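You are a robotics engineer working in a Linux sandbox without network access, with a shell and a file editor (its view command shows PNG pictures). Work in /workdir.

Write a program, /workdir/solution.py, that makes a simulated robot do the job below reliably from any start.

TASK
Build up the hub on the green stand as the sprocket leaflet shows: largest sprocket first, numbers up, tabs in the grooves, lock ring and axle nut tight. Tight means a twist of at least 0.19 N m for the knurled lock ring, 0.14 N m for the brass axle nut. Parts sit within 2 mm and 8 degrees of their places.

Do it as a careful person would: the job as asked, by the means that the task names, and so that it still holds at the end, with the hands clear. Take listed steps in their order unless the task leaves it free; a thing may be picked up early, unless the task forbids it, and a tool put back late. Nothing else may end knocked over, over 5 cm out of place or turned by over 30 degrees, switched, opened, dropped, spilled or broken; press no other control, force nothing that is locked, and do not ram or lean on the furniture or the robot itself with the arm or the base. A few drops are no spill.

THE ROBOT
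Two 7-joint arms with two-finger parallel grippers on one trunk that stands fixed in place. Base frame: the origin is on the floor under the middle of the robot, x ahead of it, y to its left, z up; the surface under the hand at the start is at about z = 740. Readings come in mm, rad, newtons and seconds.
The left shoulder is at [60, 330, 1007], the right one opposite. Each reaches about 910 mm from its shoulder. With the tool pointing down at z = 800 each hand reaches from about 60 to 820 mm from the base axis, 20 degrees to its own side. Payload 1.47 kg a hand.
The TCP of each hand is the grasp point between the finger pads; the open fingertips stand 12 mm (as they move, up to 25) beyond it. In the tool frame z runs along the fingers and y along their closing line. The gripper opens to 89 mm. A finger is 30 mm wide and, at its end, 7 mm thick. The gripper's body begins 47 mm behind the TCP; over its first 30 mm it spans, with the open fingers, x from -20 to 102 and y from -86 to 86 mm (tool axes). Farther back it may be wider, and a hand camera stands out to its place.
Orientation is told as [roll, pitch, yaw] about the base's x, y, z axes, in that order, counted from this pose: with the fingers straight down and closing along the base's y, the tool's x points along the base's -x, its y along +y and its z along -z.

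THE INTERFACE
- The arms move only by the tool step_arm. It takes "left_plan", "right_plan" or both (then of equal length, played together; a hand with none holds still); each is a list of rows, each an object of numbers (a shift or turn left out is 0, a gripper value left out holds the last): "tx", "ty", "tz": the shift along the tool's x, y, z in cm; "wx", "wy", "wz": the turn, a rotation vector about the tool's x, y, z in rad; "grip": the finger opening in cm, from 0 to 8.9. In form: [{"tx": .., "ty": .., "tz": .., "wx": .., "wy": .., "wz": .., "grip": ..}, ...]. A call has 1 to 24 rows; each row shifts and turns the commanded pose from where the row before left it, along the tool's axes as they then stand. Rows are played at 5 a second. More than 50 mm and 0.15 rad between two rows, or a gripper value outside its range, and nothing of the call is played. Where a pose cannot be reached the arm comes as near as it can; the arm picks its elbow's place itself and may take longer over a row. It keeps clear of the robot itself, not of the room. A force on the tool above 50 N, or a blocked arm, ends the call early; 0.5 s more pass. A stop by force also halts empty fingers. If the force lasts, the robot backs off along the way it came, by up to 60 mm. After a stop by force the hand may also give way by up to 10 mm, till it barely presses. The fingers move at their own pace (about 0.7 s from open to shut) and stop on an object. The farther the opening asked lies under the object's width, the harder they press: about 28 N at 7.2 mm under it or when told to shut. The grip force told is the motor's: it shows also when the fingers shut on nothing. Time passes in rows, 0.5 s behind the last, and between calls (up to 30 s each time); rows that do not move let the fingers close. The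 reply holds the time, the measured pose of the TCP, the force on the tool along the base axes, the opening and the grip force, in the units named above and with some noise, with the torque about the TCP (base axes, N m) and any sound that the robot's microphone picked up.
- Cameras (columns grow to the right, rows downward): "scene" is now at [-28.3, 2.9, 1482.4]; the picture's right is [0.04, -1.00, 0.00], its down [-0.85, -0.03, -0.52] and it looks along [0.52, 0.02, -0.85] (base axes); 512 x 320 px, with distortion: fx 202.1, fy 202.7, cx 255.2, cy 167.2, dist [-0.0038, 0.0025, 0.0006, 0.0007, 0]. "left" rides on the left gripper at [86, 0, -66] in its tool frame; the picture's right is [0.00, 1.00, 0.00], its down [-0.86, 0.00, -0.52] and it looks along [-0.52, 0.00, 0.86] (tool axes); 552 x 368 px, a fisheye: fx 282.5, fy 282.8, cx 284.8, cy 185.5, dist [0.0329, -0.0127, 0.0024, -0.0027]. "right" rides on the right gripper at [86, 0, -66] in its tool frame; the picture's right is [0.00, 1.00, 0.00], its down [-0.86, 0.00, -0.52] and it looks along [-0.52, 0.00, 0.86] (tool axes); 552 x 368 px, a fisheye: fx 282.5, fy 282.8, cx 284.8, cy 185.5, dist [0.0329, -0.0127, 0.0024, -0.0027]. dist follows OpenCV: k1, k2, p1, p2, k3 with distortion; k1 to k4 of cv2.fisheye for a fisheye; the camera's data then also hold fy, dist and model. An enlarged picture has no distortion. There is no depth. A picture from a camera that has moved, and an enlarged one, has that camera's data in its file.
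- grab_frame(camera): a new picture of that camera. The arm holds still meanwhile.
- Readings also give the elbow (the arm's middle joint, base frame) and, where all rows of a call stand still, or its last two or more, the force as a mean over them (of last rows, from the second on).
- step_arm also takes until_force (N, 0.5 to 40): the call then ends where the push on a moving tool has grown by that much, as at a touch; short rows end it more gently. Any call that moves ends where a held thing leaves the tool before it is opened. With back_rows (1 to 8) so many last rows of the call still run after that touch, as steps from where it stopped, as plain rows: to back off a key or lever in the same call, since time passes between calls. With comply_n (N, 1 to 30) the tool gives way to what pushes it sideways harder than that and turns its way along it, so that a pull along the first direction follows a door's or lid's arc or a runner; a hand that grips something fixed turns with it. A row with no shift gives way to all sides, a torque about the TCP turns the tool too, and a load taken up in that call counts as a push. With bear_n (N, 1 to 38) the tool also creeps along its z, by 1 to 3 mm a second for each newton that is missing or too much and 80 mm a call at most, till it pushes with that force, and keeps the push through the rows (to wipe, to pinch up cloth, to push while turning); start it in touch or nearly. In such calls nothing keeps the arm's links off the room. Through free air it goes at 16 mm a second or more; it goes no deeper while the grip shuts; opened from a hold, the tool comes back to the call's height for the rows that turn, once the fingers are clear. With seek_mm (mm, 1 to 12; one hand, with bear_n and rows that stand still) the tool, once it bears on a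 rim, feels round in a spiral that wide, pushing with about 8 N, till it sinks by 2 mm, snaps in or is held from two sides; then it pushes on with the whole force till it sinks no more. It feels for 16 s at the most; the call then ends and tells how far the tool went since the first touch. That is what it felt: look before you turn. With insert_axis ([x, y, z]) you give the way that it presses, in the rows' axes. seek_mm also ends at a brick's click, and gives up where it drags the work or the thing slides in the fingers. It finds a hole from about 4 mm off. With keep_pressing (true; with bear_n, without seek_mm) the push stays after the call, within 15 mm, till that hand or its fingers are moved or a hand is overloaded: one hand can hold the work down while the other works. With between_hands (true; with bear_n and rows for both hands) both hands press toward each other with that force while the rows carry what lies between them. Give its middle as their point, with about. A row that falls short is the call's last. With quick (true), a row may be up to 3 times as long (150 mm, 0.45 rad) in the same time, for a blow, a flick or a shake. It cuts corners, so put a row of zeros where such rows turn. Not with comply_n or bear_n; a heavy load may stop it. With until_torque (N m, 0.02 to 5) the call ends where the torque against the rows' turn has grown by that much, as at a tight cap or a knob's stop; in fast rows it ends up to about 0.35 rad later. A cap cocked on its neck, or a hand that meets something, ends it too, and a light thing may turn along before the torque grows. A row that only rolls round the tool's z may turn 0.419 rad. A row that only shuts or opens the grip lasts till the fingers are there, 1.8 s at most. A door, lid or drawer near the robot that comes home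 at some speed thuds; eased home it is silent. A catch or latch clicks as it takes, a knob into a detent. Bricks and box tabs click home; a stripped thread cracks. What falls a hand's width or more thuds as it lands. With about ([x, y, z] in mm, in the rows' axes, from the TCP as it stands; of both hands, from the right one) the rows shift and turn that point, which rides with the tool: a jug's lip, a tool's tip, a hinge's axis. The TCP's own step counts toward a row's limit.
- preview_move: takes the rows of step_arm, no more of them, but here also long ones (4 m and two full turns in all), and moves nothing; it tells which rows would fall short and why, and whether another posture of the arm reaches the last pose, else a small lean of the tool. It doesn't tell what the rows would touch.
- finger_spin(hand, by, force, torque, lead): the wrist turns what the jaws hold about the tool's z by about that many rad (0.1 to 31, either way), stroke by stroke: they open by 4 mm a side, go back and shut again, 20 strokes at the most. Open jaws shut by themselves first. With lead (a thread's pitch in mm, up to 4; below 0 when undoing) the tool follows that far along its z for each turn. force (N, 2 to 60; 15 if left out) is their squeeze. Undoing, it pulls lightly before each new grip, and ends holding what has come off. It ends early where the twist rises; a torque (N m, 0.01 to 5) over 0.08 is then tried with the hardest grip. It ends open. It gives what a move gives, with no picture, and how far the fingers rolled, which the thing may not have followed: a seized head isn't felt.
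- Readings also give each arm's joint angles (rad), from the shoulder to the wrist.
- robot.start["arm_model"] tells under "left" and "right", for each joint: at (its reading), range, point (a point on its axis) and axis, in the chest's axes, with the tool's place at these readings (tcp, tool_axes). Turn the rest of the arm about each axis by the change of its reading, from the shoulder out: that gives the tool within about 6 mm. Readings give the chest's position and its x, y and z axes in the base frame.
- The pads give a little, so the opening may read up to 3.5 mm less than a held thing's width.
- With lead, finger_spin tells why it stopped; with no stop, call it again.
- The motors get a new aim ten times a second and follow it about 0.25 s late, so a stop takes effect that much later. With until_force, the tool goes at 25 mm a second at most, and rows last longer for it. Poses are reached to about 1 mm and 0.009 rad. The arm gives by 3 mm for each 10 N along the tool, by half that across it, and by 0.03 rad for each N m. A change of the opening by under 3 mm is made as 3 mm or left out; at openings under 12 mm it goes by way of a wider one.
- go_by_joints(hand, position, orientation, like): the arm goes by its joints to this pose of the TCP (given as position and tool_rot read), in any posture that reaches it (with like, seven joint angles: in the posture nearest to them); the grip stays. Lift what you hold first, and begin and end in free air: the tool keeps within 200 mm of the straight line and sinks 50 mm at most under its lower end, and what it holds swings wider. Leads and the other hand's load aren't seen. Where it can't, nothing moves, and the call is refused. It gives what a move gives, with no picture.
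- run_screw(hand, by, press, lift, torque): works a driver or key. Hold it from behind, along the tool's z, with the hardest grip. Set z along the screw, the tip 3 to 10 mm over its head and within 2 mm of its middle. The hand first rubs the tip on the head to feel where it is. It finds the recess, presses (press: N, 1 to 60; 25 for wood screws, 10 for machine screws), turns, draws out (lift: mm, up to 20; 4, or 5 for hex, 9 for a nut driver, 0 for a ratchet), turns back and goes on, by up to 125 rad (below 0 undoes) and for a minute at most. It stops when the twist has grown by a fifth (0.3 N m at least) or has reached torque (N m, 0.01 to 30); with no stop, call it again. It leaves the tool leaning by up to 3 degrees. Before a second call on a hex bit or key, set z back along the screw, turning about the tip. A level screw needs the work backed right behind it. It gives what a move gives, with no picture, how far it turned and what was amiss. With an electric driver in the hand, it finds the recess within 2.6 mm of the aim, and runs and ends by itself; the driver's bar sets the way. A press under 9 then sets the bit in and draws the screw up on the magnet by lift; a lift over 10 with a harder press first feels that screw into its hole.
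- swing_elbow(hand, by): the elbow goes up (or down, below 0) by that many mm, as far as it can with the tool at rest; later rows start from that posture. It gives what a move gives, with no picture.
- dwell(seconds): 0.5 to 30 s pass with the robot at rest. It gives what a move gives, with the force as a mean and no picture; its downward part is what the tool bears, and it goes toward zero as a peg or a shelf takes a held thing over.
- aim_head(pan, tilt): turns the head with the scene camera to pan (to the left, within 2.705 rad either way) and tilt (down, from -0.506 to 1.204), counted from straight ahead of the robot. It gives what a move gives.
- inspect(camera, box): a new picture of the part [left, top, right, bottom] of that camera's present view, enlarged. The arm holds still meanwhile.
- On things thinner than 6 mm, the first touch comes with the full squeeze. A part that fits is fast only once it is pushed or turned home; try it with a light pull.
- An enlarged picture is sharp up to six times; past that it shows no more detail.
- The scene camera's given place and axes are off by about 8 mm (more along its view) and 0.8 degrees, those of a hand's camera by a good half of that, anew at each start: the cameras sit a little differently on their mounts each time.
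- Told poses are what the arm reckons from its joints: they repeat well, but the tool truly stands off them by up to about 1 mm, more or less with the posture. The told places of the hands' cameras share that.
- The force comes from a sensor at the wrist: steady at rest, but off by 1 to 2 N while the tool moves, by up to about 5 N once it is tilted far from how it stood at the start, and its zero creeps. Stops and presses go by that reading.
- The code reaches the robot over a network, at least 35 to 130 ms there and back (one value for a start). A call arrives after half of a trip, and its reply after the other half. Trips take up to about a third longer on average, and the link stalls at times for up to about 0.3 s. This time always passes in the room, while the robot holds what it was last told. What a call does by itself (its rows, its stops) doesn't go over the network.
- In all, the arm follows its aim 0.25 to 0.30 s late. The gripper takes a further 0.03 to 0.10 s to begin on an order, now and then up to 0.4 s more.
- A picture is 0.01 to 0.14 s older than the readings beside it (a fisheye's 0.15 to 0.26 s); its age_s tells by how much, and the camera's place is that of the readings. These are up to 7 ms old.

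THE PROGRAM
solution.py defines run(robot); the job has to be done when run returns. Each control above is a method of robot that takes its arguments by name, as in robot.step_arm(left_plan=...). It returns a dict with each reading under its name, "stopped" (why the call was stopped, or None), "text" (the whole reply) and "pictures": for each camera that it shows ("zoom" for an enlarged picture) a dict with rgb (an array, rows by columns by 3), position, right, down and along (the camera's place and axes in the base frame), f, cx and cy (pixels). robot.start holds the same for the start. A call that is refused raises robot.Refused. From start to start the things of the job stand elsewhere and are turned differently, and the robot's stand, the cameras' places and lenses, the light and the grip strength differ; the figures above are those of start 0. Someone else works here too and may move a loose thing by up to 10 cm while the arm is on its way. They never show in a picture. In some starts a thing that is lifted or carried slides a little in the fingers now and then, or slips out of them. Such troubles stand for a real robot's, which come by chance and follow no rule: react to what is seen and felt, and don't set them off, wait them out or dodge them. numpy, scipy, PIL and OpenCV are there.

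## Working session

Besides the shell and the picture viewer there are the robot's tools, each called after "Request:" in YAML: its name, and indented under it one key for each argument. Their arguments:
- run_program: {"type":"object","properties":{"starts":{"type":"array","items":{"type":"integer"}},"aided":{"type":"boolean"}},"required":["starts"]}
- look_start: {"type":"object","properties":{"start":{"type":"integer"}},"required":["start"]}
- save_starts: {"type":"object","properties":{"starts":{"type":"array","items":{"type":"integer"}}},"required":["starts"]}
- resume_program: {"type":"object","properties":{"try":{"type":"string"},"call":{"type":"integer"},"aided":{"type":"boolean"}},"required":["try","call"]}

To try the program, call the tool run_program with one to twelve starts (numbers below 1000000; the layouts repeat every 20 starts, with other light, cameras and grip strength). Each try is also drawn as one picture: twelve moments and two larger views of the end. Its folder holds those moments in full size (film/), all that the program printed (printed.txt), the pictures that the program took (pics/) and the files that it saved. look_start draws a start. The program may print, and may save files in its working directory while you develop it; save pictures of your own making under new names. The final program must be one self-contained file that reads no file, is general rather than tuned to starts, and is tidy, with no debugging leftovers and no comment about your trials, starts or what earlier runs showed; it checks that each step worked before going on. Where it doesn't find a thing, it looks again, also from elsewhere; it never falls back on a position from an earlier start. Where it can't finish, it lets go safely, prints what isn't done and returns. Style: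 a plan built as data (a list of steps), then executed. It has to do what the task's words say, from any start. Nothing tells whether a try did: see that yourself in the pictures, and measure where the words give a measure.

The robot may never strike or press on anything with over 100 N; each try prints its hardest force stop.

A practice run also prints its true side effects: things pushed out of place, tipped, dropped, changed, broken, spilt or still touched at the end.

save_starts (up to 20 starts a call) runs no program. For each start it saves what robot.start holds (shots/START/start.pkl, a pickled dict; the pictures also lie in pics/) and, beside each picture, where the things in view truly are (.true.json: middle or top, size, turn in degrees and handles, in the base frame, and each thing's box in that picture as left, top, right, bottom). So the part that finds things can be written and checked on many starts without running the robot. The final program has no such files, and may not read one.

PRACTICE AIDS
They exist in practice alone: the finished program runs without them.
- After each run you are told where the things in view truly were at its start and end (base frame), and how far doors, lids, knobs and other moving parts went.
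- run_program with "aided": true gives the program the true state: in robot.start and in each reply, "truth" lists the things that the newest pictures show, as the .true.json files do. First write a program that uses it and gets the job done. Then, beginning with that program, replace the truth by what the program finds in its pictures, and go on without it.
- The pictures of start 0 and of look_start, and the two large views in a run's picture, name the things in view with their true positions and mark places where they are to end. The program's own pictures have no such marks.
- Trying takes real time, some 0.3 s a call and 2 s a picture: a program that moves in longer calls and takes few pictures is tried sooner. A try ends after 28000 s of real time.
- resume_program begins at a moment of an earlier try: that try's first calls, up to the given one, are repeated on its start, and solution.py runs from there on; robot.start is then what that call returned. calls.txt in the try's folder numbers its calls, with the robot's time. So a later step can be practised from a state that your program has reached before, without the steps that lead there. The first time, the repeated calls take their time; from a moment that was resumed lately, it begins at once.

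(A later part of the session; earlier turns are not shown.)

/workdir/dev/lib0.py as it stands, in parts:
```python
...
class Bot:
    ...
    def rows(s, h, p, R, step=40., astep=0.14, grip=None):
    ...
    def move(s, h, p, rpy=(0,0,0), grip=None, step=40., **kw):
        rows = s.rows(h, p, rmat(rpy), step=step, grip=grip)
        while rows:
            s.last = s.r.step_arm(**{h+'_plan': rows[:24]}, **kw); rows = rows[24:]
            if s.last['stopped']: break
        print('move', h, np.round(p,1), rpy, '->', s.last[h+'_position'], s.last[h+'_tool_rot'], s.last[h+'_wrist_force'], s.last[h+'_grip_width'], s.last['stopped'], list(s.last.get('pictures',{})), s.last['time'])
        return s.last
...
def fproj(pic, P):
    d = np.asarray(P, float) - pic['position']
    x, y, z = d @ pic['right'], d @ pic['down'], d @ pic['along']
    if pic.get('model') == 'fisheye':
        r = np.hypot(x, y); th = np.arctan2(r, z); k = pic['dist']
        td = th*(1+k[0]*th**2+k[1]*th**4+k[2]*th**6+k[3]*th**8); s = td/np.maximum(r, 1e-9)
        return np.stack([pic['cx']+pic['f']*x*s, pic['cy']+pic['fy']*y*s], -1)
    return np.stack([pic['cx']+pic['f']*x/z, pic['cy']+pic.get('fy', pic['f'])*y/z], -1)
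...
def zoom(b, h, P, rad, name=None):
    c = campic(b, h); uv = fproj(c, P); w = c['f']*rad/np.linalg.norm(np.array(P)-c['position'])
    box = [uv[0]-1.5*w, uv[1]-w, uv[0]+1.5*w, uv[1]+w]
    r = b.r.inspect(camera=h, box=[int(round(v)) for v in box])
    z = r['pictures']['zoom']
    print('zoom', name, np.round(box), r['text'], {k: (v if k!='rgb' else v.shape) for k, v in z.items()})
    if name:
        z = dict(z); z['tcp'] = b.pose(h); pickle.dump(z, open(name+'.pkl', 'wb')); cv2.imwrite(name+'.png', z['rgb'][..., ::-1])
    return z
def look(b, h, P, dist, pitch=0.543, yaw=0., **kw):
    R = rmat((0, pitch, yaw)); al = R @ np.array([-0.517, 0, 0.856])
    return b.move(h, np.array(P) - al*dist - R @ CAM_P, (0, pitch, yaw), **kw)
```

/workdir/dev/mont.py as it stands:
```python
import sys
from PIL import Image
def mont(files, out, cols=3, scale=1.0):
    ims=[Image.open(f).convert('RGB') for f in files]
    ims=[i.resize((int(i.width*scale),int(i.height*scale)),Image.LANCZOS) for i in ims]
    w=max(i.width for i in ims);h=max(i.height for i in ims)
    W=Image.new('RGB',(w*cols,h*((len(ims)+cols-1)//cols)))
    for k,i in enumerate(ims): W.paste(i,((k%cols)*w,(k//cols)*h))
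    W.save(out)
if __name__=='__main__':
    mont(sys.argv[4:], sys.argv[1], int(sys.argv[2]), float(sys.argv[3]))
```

View /workdir/pics/m.png

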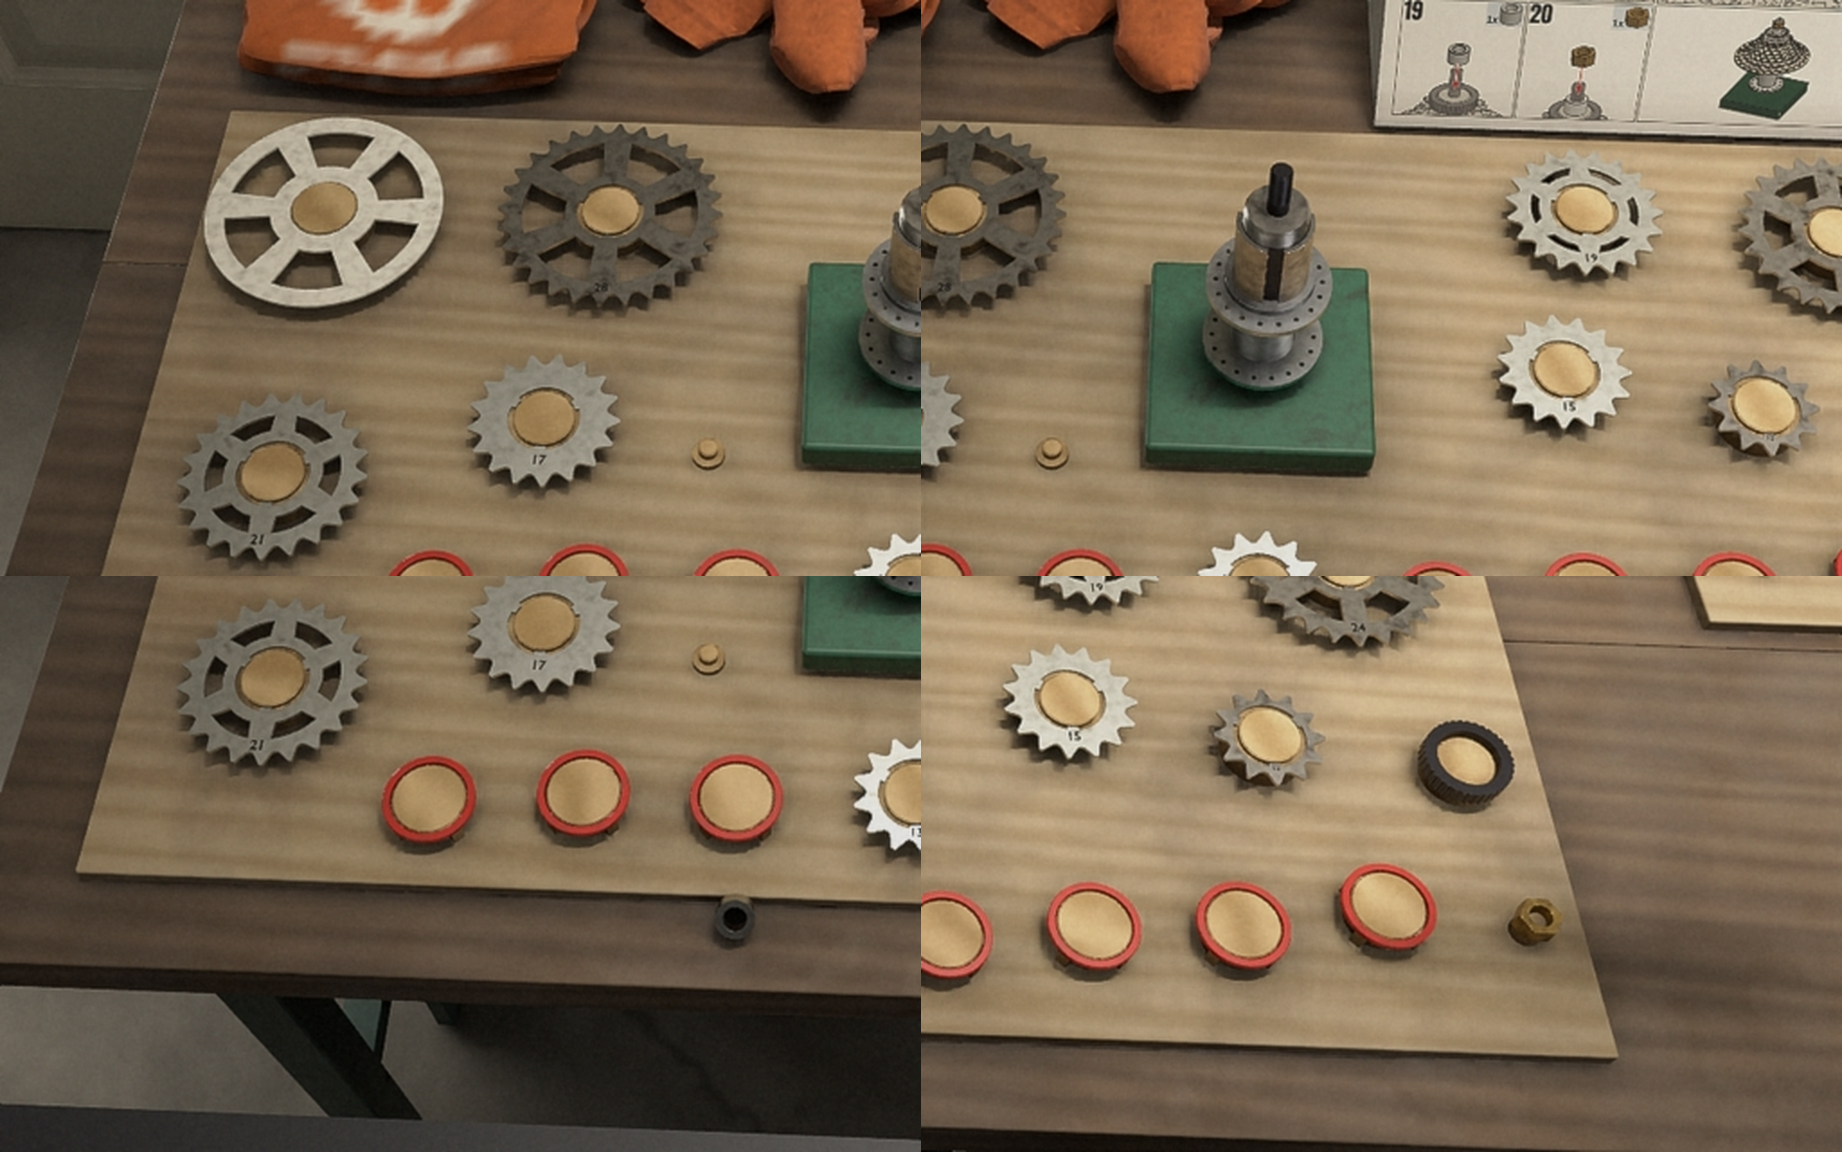

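```bash
cd /workdir; sed -i 's/box = \[uv\[0\]-1.5\*w, uv\[1\]-w, uv\[0\]+1.5\*w, uv\[1\]+w\]/box = [uv[0]-w, uv[1]-w, uv[0]+w, uv[1]+w]/; s/    print(.zoom., name.*$/    print("zoom", name, np.round(box), z["f"])/' dev/lib0.py; cat > dev/e3.py <<'EOF'
def run(robot):
    b = Bot(robot)
    b.move('right', [350, -400, 1020])
    b.move('left', [440, 250, 1020], (0,0,-1.57))
    P=[445,-41,850]
    look(b,'left',P,260,pitch=-0.9,yaw=-1.57); zoom(b,'left',P,60,'hubside'); zoom(b,'left',[445,-41,790],60,'hubside2')
    robot.grab_frame(camera='left')
    b.move('left', [440, 250, 1020], (0,0,-1.57))
    b.move('left', [350, 100, 1020], (0,0,0))
    look(b,'left',P,200,pitch=-0.6,yaw=0); zoom(b,'left',P,50,'hubfront')
    b.move('left', [350, 100, 1020], (0,0,0))
    b.move('left', [440, 250, 1020], (0,0,-1.57))
    look(b,'left',[440,-100,1000],330,pitch=-1.03,yaw=-1.57)
    b.move('right', [440, -100, 1000], (0,0,1.57))
    zoom(b,'left',[440,-100,1030],100,'g89')
    b.move('right', [440, -100, 1000], (0,0,1.57), grip=41); b.last=robot.dwell(seconds=1)
    zoom(b,'left',[440,-100,1030],100,'g41')
    b.move('right', [440, -100, 1000], (0,0,1.57), grip=0); b.last=robot.dwell(seconds=1)
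    zoom(b,'left',[440,-100,1030],100,'g0')
    robot.grab_frame(camera='right')
    b.move('right', [440, -100, 1000], (0,0,0), grip=89)
    zoom(b,'left',[420,-100,1030],100,'gside')
    b.move('left', [440, 350, 1020], (0,0,0))
    b.move('right', [440, -250, 1020], (0,0,0))
    for n,P,rad in [('lock',[420,-378,760],35),('nut',[328,-392,755],22),('s12',[418,-286,760],35),('ring',[330,-327,758],30)]:
        look(b,'right',P,200,pitch=-0.6); zoom(b,'right',P,rad,n)
EOF
cat dev/lib0.py dev/e3.py > solution.py
```

```text
(no output)
```

Request:
run_program:
  starts: [0]
  aided: true

```text
start 0: the program crashed; ended at 22 s after 15 calls; force stops 0; side effects: none; picture: runs/005_start0/film.png
truly, at the start (base frame, mm): spoke guard middle [518.0, 270.0, 762.0], turned -90.0 degrees; twenty-eight-tooth sprocket middle [522.0, 120.0, 762.0], turned -90.0 degrees; spacer ring middle [302.0, 181.0, 760.0], turned -90.0 degrees; twenty-four-tooth sprocket middle [525.0, -340.0, 762.0], turned -90.0 degrees; spacer ring middle [308.0, 111.0, 760.0], turned -90.0 degrees; twenty-one-tooth sprocket middle [360.0, 265.0, 762.0], turned -90.0 degrees; spacer ring middle [308.0, 41.0, 760.0], turned -90.0 degrees; nineteen-tooth sprocket middle [535.0, -210.0, 762.0], turned -90.0 degrees; spacer ring middle [308.0, -123.0, 760.0], turned -90.0 degrees; seventeen-tooth sprocket middle [395.0, 139.0, 762.0], turned -90.0 degrees; spacer ring middle [315.0, -191.0, 760.0], turned -90.0 degrees; fifteen-tooth sprocket middle [435.0, -191.0, 762.0], turned -90.0 degrees; spacer ring middle [318.0, -259.0, 760.0], turned -90.0 degrees; thirteen-tooth sprocket middle [312.0, -41.0, 762.0], turned -90.0 degrees; spacer ring middle [330.0, -327.0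, 760.0], turned -90.0 degrees; twelve-tooth sprocket middle [418.0, -286.0, 762.0], turned -90.0 degrees
truly, at the end (base frame, mm): spoke guard middle [518.0, 270.0, 762.0], turned -90.0 degrees; twenty-eight-tooth sprocket middle [522.0, 120.0, 762.0], turned -90.0 degrees; spacer ring middle [302.0, 181.0, 760.0], turned -90.0 degrees; twenty-four-tooth sprocket middle [525.0, -340.0, 762.0], turned -90.0 degrees; spacer ring middle [308.0, 111.0, 760.0], turned -90.0 degrees; twenty-one-tooth sprocket middle [360.0, 265.0, 762.0], turned -90.0 degrees; spacer ring middle [308.0, 41.0, 760.0], turned -90.0 degrees; nineteen-tooth sprocket middle [535.0, -210.0, 762.0], turned -90.0 degrees; spacer ring middle [308.0, -123.0, 760.0], turned -90.0 degrees; seventeen-tooth sprocket middle [395.0, 139.0, 762.0], turned -90.0 degrees; spacer ring middle [315.0, -191.0, 760.0], turned -90.0 degrees; fifteen-tooth sprocket middle [435.0, -191.0, 762.0], turned -90.0 degrees; spacer ring middle [318.0, -259.0, 760.0], turned -90.0 degrees; thirteen-tooth sprocket middle [312.0, -41.0, 762.0], turned -90.0 degrees; spacer ring middle [330.0, -327.0, 760.0], turned -90.0 degrees; twelve-tooth sprocket middle [418.0, -286.0, 762.0], turned -90.0 degrees
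move right [ 350 -400 1020] (0, 0, 0) -> [350.3, -399.9, 1020.0] [0.0, 0.0, 0.0] [0.4, 0.5, 0.1] 88.8 None [] 2.5
move left [ 440  250 1020] (0, 0, -1.57) -> [441.7, 245.7, 1019.9] [0.0, 0.0, -1.313] [0.0, -0.1, -0.1] 88.8 None [] 6.0
move left [444.9 111.7 909.4] (0, -0.9, -1.57) -> [441.1, 240.5, 1016.1] [-0.004, -0.03, -1.327] [-0.3, 0.2, 0.1] 88.8 None [] 7.6
zoom hubside [203. 268. 281. 346.] 1576.9
zoom hubside2 [210. 240. 282. 313.] 1856.4
move left [ 440  250 1020] (0, 0, -1.57) -> [441.1, 240.6, 1016.1] [-0.004, -0.03, -1.327] [-0.3, 0.3, 0.1] 88.8 None [] 8.5
move left [ 350  100 1020] (0, 0, 0) -> [350.4, 100.2, 1020.6] [0.0, 0.002, 0.002] [-0.2, 0.3, 0.3] 88.8 None [] 11.1
move left [371.2 -41.  927. ] (0, -0.6, 0) -> [371.2, -41.4, 926.8] [0.002, -0.602, 0.0] [-0.1, 0.1, 0.3] 88.8 None [] 12.8
zoom hubfront [215. 115. 356. 256.] 1063.6
move left [ 350  100 1020] (0, 0, 0) -> [350.5, 100.3, 1020.1] [-0.007, 0.0, -0.002] [0.2, -0.1, -0.1] 88.8 None [] 14.4
move left [ 440  250 1020] (0, 0, -1.57) -> [430.7, 234.5, 1020.0] [-0.002, 0.002, -1.391] [-0.1, 0.1, -0.1] 88.8 None [] 17.2
move left [ 439.8  129.1 1038.9] (0, -1.03, -1.57) -> [430.1, 230.2, 1019.9] [-0.005, -0.028, -1.393] [-0.1, -0.1, 0.1] 88.8 None [] 17.9
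move right [ 440 -100 1000] (0, 0, 1.57) -> [432.5, -121.3, 1000.4] [0.002, 0.004, 1.466] [0.5, 0.2, 0.1] 88.8 None [] 21.7
Traceback (most recent call last):
  File "solution.py", line 70, in run
    zoom(b,'left',[440,-100,1030],100,'g89')
    ~~~~^^^^^^^^^^^^^^^^^^^^^^^^^^^^^^^^^^^^
  File "solution.py", line 47, in zoom
    r = b.r.inspect(camera=h, box=[int(round(v)) for v in box])
Refused: 502 is not a number from 0 to 368
```

```bash
cd /workdir; cat > dev/e4.py <<'EOF'
def run(robot):
    b = Bot(robot)
    h='right'
    def st(rows, **kw):
        b.last = robot.step_arm(right_plan=rows, **kw); r=b.last
        print(rows[0], len(rows), kw, '->', r['time'], r[h+'_position'], r[h+'_tool_rot'], r[h+'_wrist_force'], r[h+'_joint angles'], r['stopped'])
    b.move('left', [350, 400, 1020])
    b.move(h, [440, -150, 950], (0,0,-1.57)); print(b.last['text']); print(b.last.keys())
    for i in range(3): st([{}])
    b.last = robot.dwell(seconds=1); print(b.last[h+'_position'])
    for i in range(5): st([{'tx':0.02}])
    for i in range(5): st([{'tx':-0.02}])
    for i in range(4): st([{'ty':0.05}])
    for i in range(4): st([{'ty':-0.05}])
    for i in range(3):
        st([{'tz':2.}]); st([{}]); st([{'tz':-2.}]); st([{}])
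    for i in range(3):
        st([{'tz':.5}]*4); st([{'tz':-.5}]*4)
    for i in range(3):
        st([{'tx':4.}]*3); st([{}]*3); st([{'tx':-4.}]*3); st([{}]*3)
    for i in range(3): st([{'wx':0.003}])
    for i in range(3): st([{'wz':0.003}])
    print(robot.preview_move(right_plan=[{'wz':3.0}]))
EOF
cat dev/lib0.py dev/e4.py > solution.py
```

```text
(no output)
```

Request:
run_program:
  starts: [0]
  aided: true

```text
start 0: the program ran to its end; ended at 63 s after 61 calls; force stops 0; side effects: none; picture: runs/006_start0/film.png
truly, at the start (base frame, mm): spoke guard middle [518.0, 270.0, 762.0], turned -90.0 degrees; twenty-eight-tooth sprocket middle [522.0, 120.0, 762.0], turned -90.0 degrees; spacer ring middle [302.0, 181.0, 760.0], turned -90.0 degrees; twenty-four-tooth sprocket middle [525.0, -340.0, 762.0], turned -90.0 degrees; spacer ring middle [308.0, 111.0, 760.0], turned -90.0 degrees; twenty-one-tooth sprocket middle [360.0, 265.0, 762.0], turned -90.0 degrees; spacer ring middle [308.0, 41.0, 760.0], turned -90.0 degrees; nineteen-tooth sprocket middle [535.0, -210.0, 762.0], turned -90.0 degrees; spacer ring middle [308.0, -123.0, 760.0], turned -90.0 degrees; seventeen-tooth sprocket middle [395.0, 139.0, 762.0], turned -90.0 degrees; spacer ring middle [315.0, -191.0, 760.0], turned -90.0 degrees; fifteen-tooth sprocket middle [435.0, -191.0, 762.0], turned -90.0 degrees; spacer ring middle [318.0, -259.0, 760.0], turned -90.0 degrees; thirteen-tooth sprocket middle [312.0, -41.0, 762.0], turned -90.0 degrees; spacer ring middle [330.0, -327.0, 760.0], turned -90.0 degrees; twelve-tooth sprocket middle [418.0, -286.0, 762.0], turned -90.0 degrees
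truly, at the end (base frame, mm): spoke guard middle [518.0, 270.0, 762.0], turned -90.0 degrees; twenty-eight-tooth sprocket middle [522.0, 120.0, 762.0], turned -90.0 degrees; spacer ring middle [302.0, 181.0, 760.0], turned -90.0 degrees; twenty-four-tooth sprocket middle [525.0, -340.0, 762.0], turned -90.0 degrees; spacer ring middle [308.0, 111.0, 760.0], turned -90.0 degrees; twenty-one-tooth sprocket middle [360.0, 265.0, 762.0], turned -90.0 degrees; spacer ring middle [308.0, 41.0, 760.0], turned -90.0 degrees; nineteen-tooth sprocket middle [535.0, -210.0, 762.0], turned -90.0 degrees; spacer ring middle [308.0, -123.0, 760.0], turned -90.0 degrees; seventeen-tooth sprocket middle [395.0, 139.0, 762.0], turned -90.0 degrees; spacer ring middle [315.0, -191.0, 760.0], turned -90.0 degrees; fifteen-tooth sprocket middle [435.0, -191.0, 762.0], turned -90.0 degrees; spacer ring middle [318.0, -259.0, 760.0], turned -90.0 degrees; thirteen-tooth sprocket middle [312.0, -41.0, 762.0], turned -90.0 degrees; spacer ring middle [330.0, -327.0, 760.0], turned -90.0 degrees; twelve-tooth sprocket middle [418.0, -286.0, 762.0], turned -90.0 degrees
, 2.241, -0.147, 1.054, -1.004] None
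{'stopped': None, 'text': 'every row is in reach', 'every row is in reach': '', 'truth': [{'name': 'spoke guard', 'centre': [518.0, 270.0, 762.0], 'size': [124.0, 124.0, 2.0], 'yaw': -90.0, 'tilt': 0, 'foot_top_z': [761.0, 763.0]}, {'name': 'twenty-eight-tooth sprocket', 'centre': [522.0, 120.0, 762.0], 'size': [118.0, 118.0, 2.0], 'yaw': -90.0, 'tilt': 0, 'foot_top_z': [761.0, 763.0]}, {'name': 'spacer ring', 'centre': [302.0, 181.0, 760.0], 'size': [41.0, 42.0, 3.0], 'yaw': -90.0, 'tilt': 0, 'foot_top_z': [759.0, 762.0]}, {'name': 'twenty-four-tooth sprocket', 'centre': [525.0, -340.0, 762.0], 'size': [102.0, 102.0, 2.0], 'yaw': -90.0, 'tilt': 0, 'foot_top_z': [761.0, 763.0]}, {'name': 'spacer ring', 'centre': [308.0, 111.0, 760.0], 'size': [41.0, 42.0, 3.0], 'yaw': -90.0, 'tilt': 0, 'foot_top_z': [759.0, 762.0]}, {'name': 'twenty-one-tooth sprocket', 'centre': [360.0, 265.0, 762.0], 'size': [90.0, 90.0, 2.0], 'yaw': -90.0, 'tilt': 0, 'foot_top_z': [761.0, 763.0]}, {'name': 'spacer ring', 'centre': [308.0, 41.0, 760.0], 'size': [41.0, 42.0, 3.0], 'yaw': -90.0, 'tilt': 0, 'foot_top_z': [759.0, 762.0]}, {'name': 'nineteen-tooth sprocket', 'centre': [535.0, -210.0, 762.0], 'size': [82.0, 82.0, 2.0], 'yaw': -90.0, 'tilt': 0, 'foot_top_z': [761.0, 763.0]}, {'name': 'spacer ring', 'centre': [308.0, -123.0, 760.0], 'size': [41.0, 42.0, 3.0], 'yaw': -90.0, 'tilt': 0, 'foot_top_z': [759.0, 762.0]}, {'name': 'seventeen-tooth sprocket', 'centre': [395.0, 139.0, 762.0], 'size': [73.0, 74.0, 2.0], 'yaw': -90.0, 'tilt': 0, 'foot_top_z': [761.0, 763.0]}, {'name': 'spacer ring', 'centre': [315.0, -191.0, 760.0], 'size': [41.0, 42.0, 3.0], 'yaw': -90.0, 'tilt': 0, 'foot_top_z': [759.0, 762.0]}, {'name': 'fifteen-tooth sprocket', 'centre': [435.0, -191.0, 762.0], 'size': [65.0, 66.0, 2.0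], 'yaw': -90.0, 'tilt': 0, 'foot_top_z': [761.0, 763.0]}, {'name': 'spacer ring', 'centre': [318.0, -259.0, 760.0], 'size': [41.0, 42.0, 3.0], 'yaw': -90.0, 'tilt': 0, 'foot_top_z': [759.0, 762.0]}, {'name': 'thirteen-tooth sprocket', 'centre': [312.0, -41.0, 762.0], 'size': [57.0, 58.0, 2.0], 'yaw': -90.0, 'tilt': 0, 'foot_top_z': [761.0, 763.0]}, {'name': 'spacer ring', 'centre': [330.0, -327.0, 760.0], 'size': [41.0, 42.0, 3.0], 'yaw': -90.0, 'tilt': 0, 'foot_top_z': [759.0, 762.0]}, {'name': 'twelve-tooth sprocket', 'centre': [418.0, -286.0, 762.0], 'size': [53.0, 54.0, 2.0], 'yaw': -90.0, 'tilt': 0, 'foot_top_z': [761.0, 763.0]}], 'pictures': {}}
```

```bash
cd /workdir; cat runs/006_start0/printed.txt | cut -c1-260
```

```text
move left [ 350  400 1020] (0, 0, 0) -> [349.2, 400.0, 1020.0] [-0.004, -0.003, 0.0] [-0.4, 0.0, 0.0] 88.8 None [] 1.8
move right [ 440 -150  950] (0, 0, -1.57) -> [439.9, -149.9, 949.8] [0.0, -0.003, -1.568] [0.3, 0.3, 0.1] 88.8 None [] 4.7
time: 4.7
left_position: [350.0, 399.3, 1020.2]
left_tool_rot: [-0.002, 0.0, 0.0]
left_wrist_force: [0.0, 0.0, -0.1]
left_torque: [0.0, -0.01, 0.0]
left_grip_width: 88.8
left_finger_force: 0.0
left_joint angles: [0.899, -0.984, -0.756, 2.395, -0.607, 1.578, -2.728]
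left_elbow: [-51.0, 526.9, 1201.2]
right_position: [439.9, -149.9, 949.8]
right_tool_rot: [0.0, -0.003, -1.568]
right_wrist_force: [0.3, 0.3, 0.1]
right_torque: [-0.06, 0.04, 0.01]
right_grip_width: 88.8
right_finger_force: 0.1
right_joint angles: [1.169, -0.187, -0.693, 2.244, -0.141, 1.047, -1.018]
right_elbow: [84.8, -355.9, 1301.9]
right joints allow a turn about the tool's z of: [4.014, -2.793]
chest position: [0.2, 0.2, 1006.9]
chest axes: [[1.0, 0.0, 0.0], [0.0, 1.0, 0.0], [0.0, 0.0, 1.0]]
head pan, tilt: [0.04, 1.021]
dict_keys(['stopped', 'text', 'time', 'left_position', 'left_tool_rot', 'left_wrist_force', 'left_torque', 'left_grip_width', 'left_finger_force', 'left_joint angles', 'left_elbow', 'right_position', 'right_tool_rot', 'right_wrist_force', 'right_torque', 'righ
{} 1 {} -> 5.5 [440.0, -149.9, 949.9] [0.0, -0.003, -1.574] [0.3, 0.2, 0.3] [1.169, -0.187, -0.693, 2.244, -0.141, 1.047, -1.011] None
{} 1 {} -> 6.2 [440.0, -150.0, 949.9] [0.0, -0.003, -1.574] [0.3, 0.2, 0.2] [1.169, -0.187, -0.693, 2.244, -0.141, 1.047, -1.011] None
{} 1 {} -> 7.0 [440.0, -149.9, 949.9] [0.0, -0.003, -1.574] [0.2, 0.3, 0.1] [1.169, -0.187, -0.693, 2.244, -0.141, 1.047, -1.011] None
[440.0, -149.9, 949.9]
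{'tx': 0.02} 1 {} -> 9.3 [440.0, -149.9, 949.9] [0.0, -0.003, -1.574] [0.2, 0.3, 0.3] [1.169, -0.187, -0.693, 2.244, -0.141, 1.047, -1.011] None
{'tx': 0.02} 1 {} -> 10.1 [440.0, -149.9, 949.9] [0.0, -0.003, -1.574] [0.2, 0.2, 0.2] [1.169, -0.187, -0.693, 2.244, -0.141, 1.047, -1.011] None
{'tx': 0.02} 1 {} -> 10.8 [440.0, -149.9, 949.9] [0.0, -0.003, -1.574] [0.2, 0.3, 0.3] [1.169, -0.187, -0.693, 2.244, -0.141, 1.047, -1.011] None
{'tx': 0.02} 1 {} -> 11.6 [440.0, -149.9, 949.9] [0.0, -0.003, -1.574] [0.1, 0.2, 0.1] [1.169, -0.187, -0.693, 2.244, -0.141, 1.047, -1.011] None
{'tx': 0.02} 1 {} -> 12.4 [439.9, -148.9, 950.1] [0.0, -0.003, -1.574] [0.1, 0.2, 0.3] [1.169, -0.185, -0.691, 2.244, -0.14, 1.047, -1.011] None
{'tx': -0.02} 1 {} -> 13.1 [439.8, -149.0, 950.1] [0.0, -0.003, -1.574] [0.2, 0.2, 0.2] [1.169, -0.185, -0.691, 2.244, -0.14, 1.047, -1.011] None
{'tx': -0.02} 1 {} -> 13.9 [439.9, -150.2, 949.9] [0.0, -0.003, -1.574] [0.0, 0.3, 0.2] [1.168, -0.187, -0.691, 2.244, -0.141, 1.047, -1.011] None
{'tx': -0.02} 1 {} -> 14.7 [439.8, -150.1, 950.0] [0.0, -0.003, -1.574] [0.1, 0.4, 0.1] [1.169, -0.187, -0.691, 2.244, -0.141, 1.047, -1.011] None
{'tx': -0.02} 1 {} -> 15.4 [439.9, -150.1, 949.9] [0.0, -0.003, -1.574] [0.1, 0.5, 0.1] [1.169, -0.187, -0.691, 2.244, -0.141, 1.047, -1.011] None
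{'tx': -0.02} 1 {} -> 16.2 [439.9, -150.1, 950.0] [0.0, -0.003, -1.574] [0.2, 0.5, 0.1] [1.169, -0.187, -0.691, 2.244, -0.141, 1.047, -1.011] None
{'ty': 0.05} 1 {} -> 16.9 [439.9, -150.1, 950.0] [0.0, -0.003, -1.574] [0.1, 0.5, 0.2] [1.169, -0.187, -0.691, 2.244, -0.141, 1.047, -1.011] None
{'ty': 0.05} 1 {} -> 17.7 [441.0, -150.2, 949.9] [0.0, -0.003, -1.574] [0.0, 0.3, -0.2] [1.169, -0.183, -0.693, 2.243, -0.138, 1.045, -1.014] None
{'ty': 0.05} 1 {} -> 18.5 [440.9, -150.2, 949.8] [0.0, -0.003, -1.574] [0.1, 0.3, -0.2] [1.169, -0.183, -0.693, 2.243, -0.138, 1.045, -1.014] None
{'ty': 0.05} 1 {} -> 19.2 [441.8, -149.8, 949.9] [0.0, -0.003, -1.574] [0.0, 0.4, -0.1] [1.169, -0.18, -0.695, 2.239, -0.136, 1.045, -1.018] None
{'ty': -0.05} 1 {} -> 20.0 [441.7, -149.7, 949.8] [0.0, -0.003, -1.574] [0.1, 0.3, 0.0] [1.169, -0.18, -0.695, 2.239, -0.136, 1.045, -1.018] None
{'ty': -0.05} 1 {} -> 20.8 [440.8, -150.0, 949.8] [0.0, -0.003, -1.574] [0.2, 0.1, -0.1] [1.168, -0.183, -0.693, 2.243, -0.138, 1.045, -1.014] None
{'ty': -0.05} 1 {} -> 21.5 [440.9, -150.0, 950.0] [0.0, -0.003, -1.574] [0.2, 0.1, -0.1] [1.168, -0.183, -0.693, 2.243, -0.138, 1.045, -1.014] None
{'ty': -0.05} 1 {} -> 22.3 [439.9, -149.9, 950.0] [0.0, -0.003, -1.574] [0.5, -0.2, 0.1] [1.168, -0.187, -0.691, 2.246, -0.141, 1.045, -1.011] None
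{'tz': 2.0} 1 {} -> 23.1 [440.6, -150.8, 929.9] [0.0, -0.005, -1.574] [0.1, 0.5, 0.2] [1.164, -0.154, -0.7, 2.279, -0.124, 0.986, -1.028] None
{} 1 {} -> 23.8 [440.4, -150.6, 930.2] [0.0, -0.003, -1.574] [0.0, 0.6, 0.1] [1.164, -0.155, -0.698, 2.281, -0.124, 0.984, -1.028] None
{'tz': -2.0} 1 {} -> 24.6 [439.8, -150.5, 950.1] [0.001, -0.003, -1.574] [0.6, 0.4, 0.2] [1.222, -0.199, -0.742, 2.246, -0.159, 1.047, -0.998] None
{} 1 {} -> 25.4 [439.9, -150.5, 949.8] [0.0, -0.003, -1.574] [0.5, 0.5, 0.0] [1.222, -0.197, -0.742, 2.246, -0.157, 1.047, -0.998] None
{'tz': 2.0} 1 {} -> 26.1 [439.7, -150.3, 929.4] [-0.002, -0.005, -1.574] [0.0, 0.2, -0.1] [1.218, -0.161, -0.75, 2.281, -0.136, 0.986, -1.018] None
{} 1 {} -> 26.9 [439.7, -150.1, 929.8] [0.0, -0.003, -1.574] [0.0, 0.3, -0.1] [1.218, -0.164, -0.75, 2.281, -0.138, 0.986, -1.016] None
{'tz': -2.0} 1 {} -> 27.7 [439.8, -149.9, 950.6] [0.001, -0.003, -1.574] [0.1, 0.6, 0.0] [1.211, -0.195, -0.73, 2.246, -0.155, 1.049, -1.0] None
{} 1 {} -> 28.4 [439.9, -150.0, 950.4] [0.0, -0.003, -1.574] [0.1, 0.4, -0.1] [1.211, -0.194, -0.731, 2.244, -0.154, 1.049, -1.0] None
{'tz': 2.0} 1 {} -> 29.2 [440.4, -150.8, 929.9] [0.0, -0.003, -1.574] [0.4, 0.5, 0.7] [1.208, -0.161, -0.742, 2.279, -0.134, 0.988, -1.019] None
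{} 1 {} -> 30.0 [440.0, -150.3, 929.9] [0.0, -0.003, -1.574] [-0.1, 0.3, 0.2] [1.208, -0.162, -0.74, 2.281, -0.134, 0.986, -1.018] None
{'tz': -2.0} 1 {} -> 30.7 [440.0, -150.8, 950.8] [0.001, -0.003, -1.574] [0.4, 0.6, -0.1] [1.199, -0.195, -0.723, 2.246, -0.152, 1.049, -1.004] None
{} 1 {} -> 31.5 [440.1, -150.9, 950.4] [0.0, -0.003, -1.574] [0.4, 0.6, -0.2] [1.201, -0.194, -0.723, 2.244, -0.15, 1.049, -1.005] None
{'tz': 0.5} 4 {} -> 32.9 [440.1, -150.1, 930.0] [0.0, -0.003, -1.574] [0.4, 0.5, 0.4] [1.197, -0.159, -0.731, 2.279, -0.131, 0.986, -1.021] None
{'tz': -0.5} 4 {} -> 34.3 [439.7, -150.8, 950.3] [0.0, -0.003, -1.574] [0.4, 0.4, 0.0] [1.19, -0.192, -0.712, 2.246, -0.148, 1.047, -1.007] None
{'tz': 0.5} 4 {} -> 35.7 [439.7, -150.3, 929.9] [0.0, -0.005, -1.574] [0.3, 0.1, 0.2] [1.187, -0.159, -0.719, 2.281, -0.131, 0.986, -1.021] None
{'tz': -0.5} 4 {} -> 37.0 [439.9, -150.1, 950.3] [0.0, -0.003, -1.574] [0.2, 0.2, -0.3] [1.18, -0.188, -0.703, 2.244, -0.145, 1.047, -1.009] None
{'tz': 0.5} 4 {} -> 38.6 [439.8, -150.6, 929.9] [0.0, -0.003, -1.574] [0.0, 0.4, -0.1] [1.176, -0.157, -0.71, 2.281, -0.127, 0.986, -1.025] None
{'tz': -0.5} 4 {} -> 39.9 [439.5, -149.9, 950.1] [0.0, -0.003, -1.574] [0.3, 0.1, -0.1] [1.169, -0.188, -0.693, 2.246, -0.141, 1.047, -1.009] None
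{'tx': 4.0} 3 {} -> 41.1 [440.0, -29.8, 950.0] [0.0, -0.004, -1.57] [0.1, 0.3, -0.1] [1.241, 0.079, -0.586, 2.012, 0.047, 1.065, -0.937] None
{} 3 {} -> 42.3 [439.7, -30.1, 949.8] [0.002, 0.0, -1.571] [0.3, 0.6, 0.0] [1.241, 0.077, -0.586, 2.016, 0.047, 1.061, -0.939] None
{'tx': -4.0} 3 {} -> 43.6 [440.1, -150.8, 949.5] [0.002, 0.0, -1.571] [0.2, 0.5, 0.1] [1.22, -0.197, -0.742, 2.248, -0.154, 1.045, -1.005] None
{} 3 {} -> 44.8 [439.9, -150.7, 949.4] [0.002, -0.002, -1.569] [0.1, 0.4, 0.1] [1.22, -0.197, -0.742, 2.248, -0.155, 1.045, -1.005] None
{'tx': 4.0} 3 {} -> 45.9 [439.9, -30.2, 949.9] [0.0, -0.003, -1.571] [-0.2, 0.0, -0.2] [1.292, 0.08, -0.637, 2.014, 0.052, 1.065, -0.941] None
{} 3 {} -> 47.1 [439.7, -30.0, 950.0] [0.002, 0.0, -1.571] [0.0, 0.3, 0.1] [1.29, 0.079, -0.637, 2.016, 0.052, 1.061, -0.942] None
{'tx': -4.0} 3 {} -> 49.0 [439.9, -149.2, 949.8] [0.002, -0.002, -1.571] [-0.1, 0.5, 0.3] [1.229, -0.195, -0.747, 2.246, -0.155, 1.045, -1.004] None
{} 3 {} -> 51.0 [440.2, -150.4, 949.7] [0.002, 0.0, -1.571] [0.1, 0.5, 0.3] [1.227, -0.197, -0.747, 2.246, -0.157, 1.045, -1.004] None
{'tx': 4.0} 3 {} -> 52.9 [440.1, -31.4, 950.0] [0.002, 0.0, -1.571] [0.1, 0.6, -0.1] [1.295, 0.077, -0.646, 2.019, 0.051, 1.061, -0.944] None
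{} 3 {} -> 54.8 [440.2, -30.3, 950.0] [0.002, 0.0, -1.569] [0.3, 0.5, 0.1] [1.297, 0.079, -0.644, 2.016, 0.052, 1.063, -0.944] None
{'tx': -4.0} 3 {} -> 56.8 [440.7, -149.3, 950.8] [0.002, -0.002, -1.569] [0.2, 0.3, -0.3] [1.229, -0.195, -0.749, 2.241, -0.154, 1.047, -1.004] None
{} 3 {} -> 58.7 [439.5, -150.4, 949.5] [0.002, 0.0, -1.571] [0.3, 0.4, -0.2] [1.227, -0.201, -0.747, 2.25, -0.159, 1.045, -1.002] None
{'wx': 0.003} 1 {} -> 59.4 [439.6, -150.3, 949.7] [0.002, 0.0, -1.571] [0.1, 0.4, -0.1] [1.227, -0.199, -0.747, 2.248, -0.157, 1.045, -1.002] None
{'wx': 0.003} 1 {} -> 60.2 [439.8, -150.1, 949.7] [-0.007, -0.002, -1.569] [0.1, 0.3, 0.2] [1.229, -0.192, -0.752, 2.241, -0.147, 1.054, -1.012] None
{'wx': 0.003} 1 {} -> 61.0 [439.7, -150.3, 949.6] [-0.007, -0.002, -1.569] [0.1, 0.2, 0.1] [1.229, -0.192, -0.75, 2.241, -0.147, 1.054, -1.011] None
{'wz': 0.003} 1 {} -> 61.7 [439.7, -150.3, 949.6] [-0.007, -0.002, -1.569] [0.1, 0.3, 0.1] [1.229, -0.192, -0.75, 2.241, -0.147, 1.054, -1.011] None
{'wz': 0.003} 1 {} -> 62.5 [439.7, -150.3, 949.6] [-0.007, -0.002, -1.58] [0.3, 0.4, 0.1] [1.227, -0.192, -0.75, 2.241, -0.147, 1.054, -1.002] None
{'wz': 0.003} 1 {} -> 63.3 [439.7, -150.3, 949.6] [-0.007, -0.002, -1.58] [0.3, 0.3, 0.1] [1.227, -0.192, -0.75, 2.241, -0.147, 1.054, -1.004] None
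{'stopped': None, 'text': 'every row is in reach', 'every row is in reach': '', 'truth': [{'name': 'spoke guard', 'centre': [518.0, 270.0, 762.0], 'size': [124.0, 124.0, 2.0], 'yaw': -90.0, 'tilt': 0, 'foot_top_z': [761.0, 763.0]}, {'name': 'twenty-eight-tooth
```

```bash
cd /workdir; cat > dev/meas.py <<'EOF'
import pickle, numpy as np, cv2
exec(open('dev/lib0.py').read())
def rect(z, P, half, res):
    n=int(2*half/res); g=(np.arange(n)-n/2+.5)*res
    X,Y=np.meshgrid(g,g,indexing='ij')
    W=np.stack([P[0]+X,P[1]+Y,0*X+P[2]],-1)
    uv=fproj(z,W).astype(np.float32)
    return cv2.remap(z['rgb'],uv[...,0],uv[...,1],cv2.INTER_CUBIC)
if __name__=='__main__':
  import matplotlib
EOF
python3 -c "import matplotlib; print(matplotlib.__version__)"; python3 -c "import mujoco" ; cat > dev/m1.py <<'EOF'
import sys; sys.path.insert(0,'dev')
from meas import *
from scipy import ndimage as ni
D='runs/004_start0/'
outs=[]
for n,P,R in [('guard',[518,270,763],62),('s28',[522,120,763],59),('s24',[525,-340,763],51),('s21',[360,265,763],45),('s19',[535,-210,763],41),('s17',[395,139,763],37),('s15',[435,-191,763],33),('s13',[312,-41,763],29),('s12',[418,-286,763],27)]:
    z=pickle.load(open(D+n+'.pkl','rb')); res=0.1
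    im=rect(z,P,R+10,res).astype(float)
    m=(im[...,2]>0.8*im[...,0])&(im[...,2]>60)
    m=ni.binary_opening(m,iterations=3); l,k=ni.label(m); m=l==np.argmax(np.bincount(l.ravel())[1:])+1
    f=ni.binary_fill_holes(m); c=np.array(ni.center_of_mass(f))
    holes,k=ni.label(f&~m); bore=holes==holes[int(c[0]),int(c[1])]
    def pol(mask):
        e=np.argwhere(mask&~ni.binary_erosion(mask))-c; return np.hypot(*e.T)*res, np.degrees(np.arctan2(e[:,1],e[:,0]))
    r,a=pol(f); rb,ab=pol(bore)
    print(n,'c',np.round((c-im.shape[0]/2)*res,1),'Rout',np.percentile(r,[1,99]).round(2),'bore',np.percentile(rb,[3,60]).round(2),'area',m.sum()*res**2)
    t=ab[rb<np.percentile(rb,60)-1]; print('   tabs',[(np.round(x.min()),np.round(x.max())) for x in (t[(t>0)&(t<120)],t[(t<0)&(t>-120)],t[abs(t)>120]%360)] if len(t)>50 else '')
    for j in range(1,k+1):
        h=holes==j
        if h.sum()*res**2>30 and not (h&bore).any():
            rr,aa=pol(h); a0=np.degrees(np.arctan2(*(np.array(ni.center_of_mass(h))-c)[::-1])); aa=(aa-a0+180)%360-180
            print('   win',round(a0),np.percentile(rr,[2,98]).round(1),np.percentile(aa,[1,99]).round(1))
EOF
python3 dev/m1.py
```

```text
guard c [ 1.4 -3. ] Rout [62.38 62.72] bore [17.39 17.63] area 7475.810000000001
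   tabs 
   win -180 [28.5 52. ] [-20.3  20.5]
   win 120 [28.5 52.1] [-20.5  20.5]
   win -120 [28.5 52. ] [-20.2  20.3]
   win 60 [28.5 52.1] [-20.6  20.6]
   win -59 [28.4 52. ] [-20.4  20.2]
   win 0 [28.3 52.1] [-20.6  20.4]
s28 c [ 3.1 -3.7] Rout [53.61 60.27] bore [15.1 17.5] area 6324.940000000001
   tabs [(np.float64(51.0), np.float64(71.0)), (np.float64(-70.0), np.float64(-46.0)), (np.float64(168.0), np.float64(190.0))]
   win 149 [24.3 46.7] [-19.9  20.6]
   win -151 [23.9 45.7] [-18.9  19.5]
   win 90 [24.6 47.3] [-20.   20.5]
   win -88 [24.2 42.3] [-18.8  18.1]
   win 31 [24.7 47.3] [-20.4  20. ]
   win -28 [24.5 46.7] [-20.7  19.4]
s24 c [-2.5  1.2] Rout [45.2  51.41] bore [15.25 17.33] area 4701.170000000001
   tabs [(np.float64(50.0), np.float64(71.0)), (np.float64(-71.0), np.float64(-49.0)), (np.float64(170.0), np.float64(191.0))]
   win -150 [23.9 37.9] [-20.   19.9]
   win 150 [24.  37.8] [-20.   19.9]
   win 90 [23.9 37.8] [-19.7  19.6]
   win -90 [24.1 37.9] [-19.7  19.7]
   win 30 [23.9 37.9] [-20.  20.]
   win -30 [24.1 38. ] [-19.8  19.8]
s21 c [ 3.3 -3.7] Rout [39.76 46.13] bore [15.52 17.67] area 3917.640000000001
   tabs [(np.float64(51.0), np.float64(71.0)), (np.float64(-70.0), np.float64(-49.0)), (np.float64(169.0), np.float64(190.0))]
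   win 150 [24.3 32.5] [-19.8  19.9]
   win -150 [24.3 32.2] [-19.6  19.7]
   win 90 [24.3 32.6] [-19.7  19.8]
   win -90 [24.2 32.1] [-19.2  19.2]
   win 31 [24.3 32.6] [-20.1  20. ]
   win -29 [24.2 32.4] [-19.8  19.5]
s19 c [-2.6  1.1] Rout [34.81 41.01] bore [15.27 17.31] area 3159.890000000001
   tabs [(np.float64(50.0), np.float64(70.0)), (np.float64(-70.0), np.float64(-50.0)), (np.float64(170.0), np.float64(191.0))]
   win -150 [23.7 27.6] [-19.3  19.3]
   win 150 [23.6 27.6] [-19.   19.6]
   win 90 [23.6 27.7] [-19.4  19.5]
   win -90 [23.7 27.6] [-19.2  19.2]
   win 30 [23.6 27.7] [-19.4  19.4]
   win -30 [23.7 27.7] [-19.3  19.3]
s17 c [ 2.7 -2.9] Rout [31.52 37.85] bore [15.54 17.66] area 2775.7600000000007
   tabs [(np.float64(50.0), np.float64(71.0)), (np.float64(-70.0), np.float64(-49.0)), (np.float64(169.0), np.float64(191.0))]
s15 c [-2.8  3.4] Rout [26.98 33.21] bore [15.42 17.48] area 1864.0000000000005
   tabs [(np.float64(50.0), np.float64(71.0)), (np.float64(-70.0), np.float64(-50.0)), (np.float64(170.0), np.float64(190.0))]
s13 c [-3.   2.7] Rout [22.9  29.16] bore [15.43 17.48] area 1154.6500000000003
   tabs [(np.float64(51.0), np.float64(71.0)), (np.float64(-70.0), np.float64(-49.0)), (np.float64(170.0), np.float64(190.0))]
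s12 c [-2.4  2.4] Rout [20.94 27.17] bore [15.31 17.43] area 858.4400000000002
   tabs [(np.float64(50.0), np.float64(71.0)), (np.float64(-70.0), np.float64(-50.0)), (np.float64(170.0), np.float64(190.0))]Traceback (most recent call last):
  File "<string>", line 1, in <module>
    import matplotlib; print(matplotlib.__version__)
    ^^^^^^^^^^^^^^^^^
ModuleNotFoundError: No module named 'matplotlib'
```

```bash
cd /workdir; python3 dev/mont.py pics/m.png 2 1.5 runs/005_start0/hubfront.png runs/004_start0/hubtop.png
```

```text
(no output)
```

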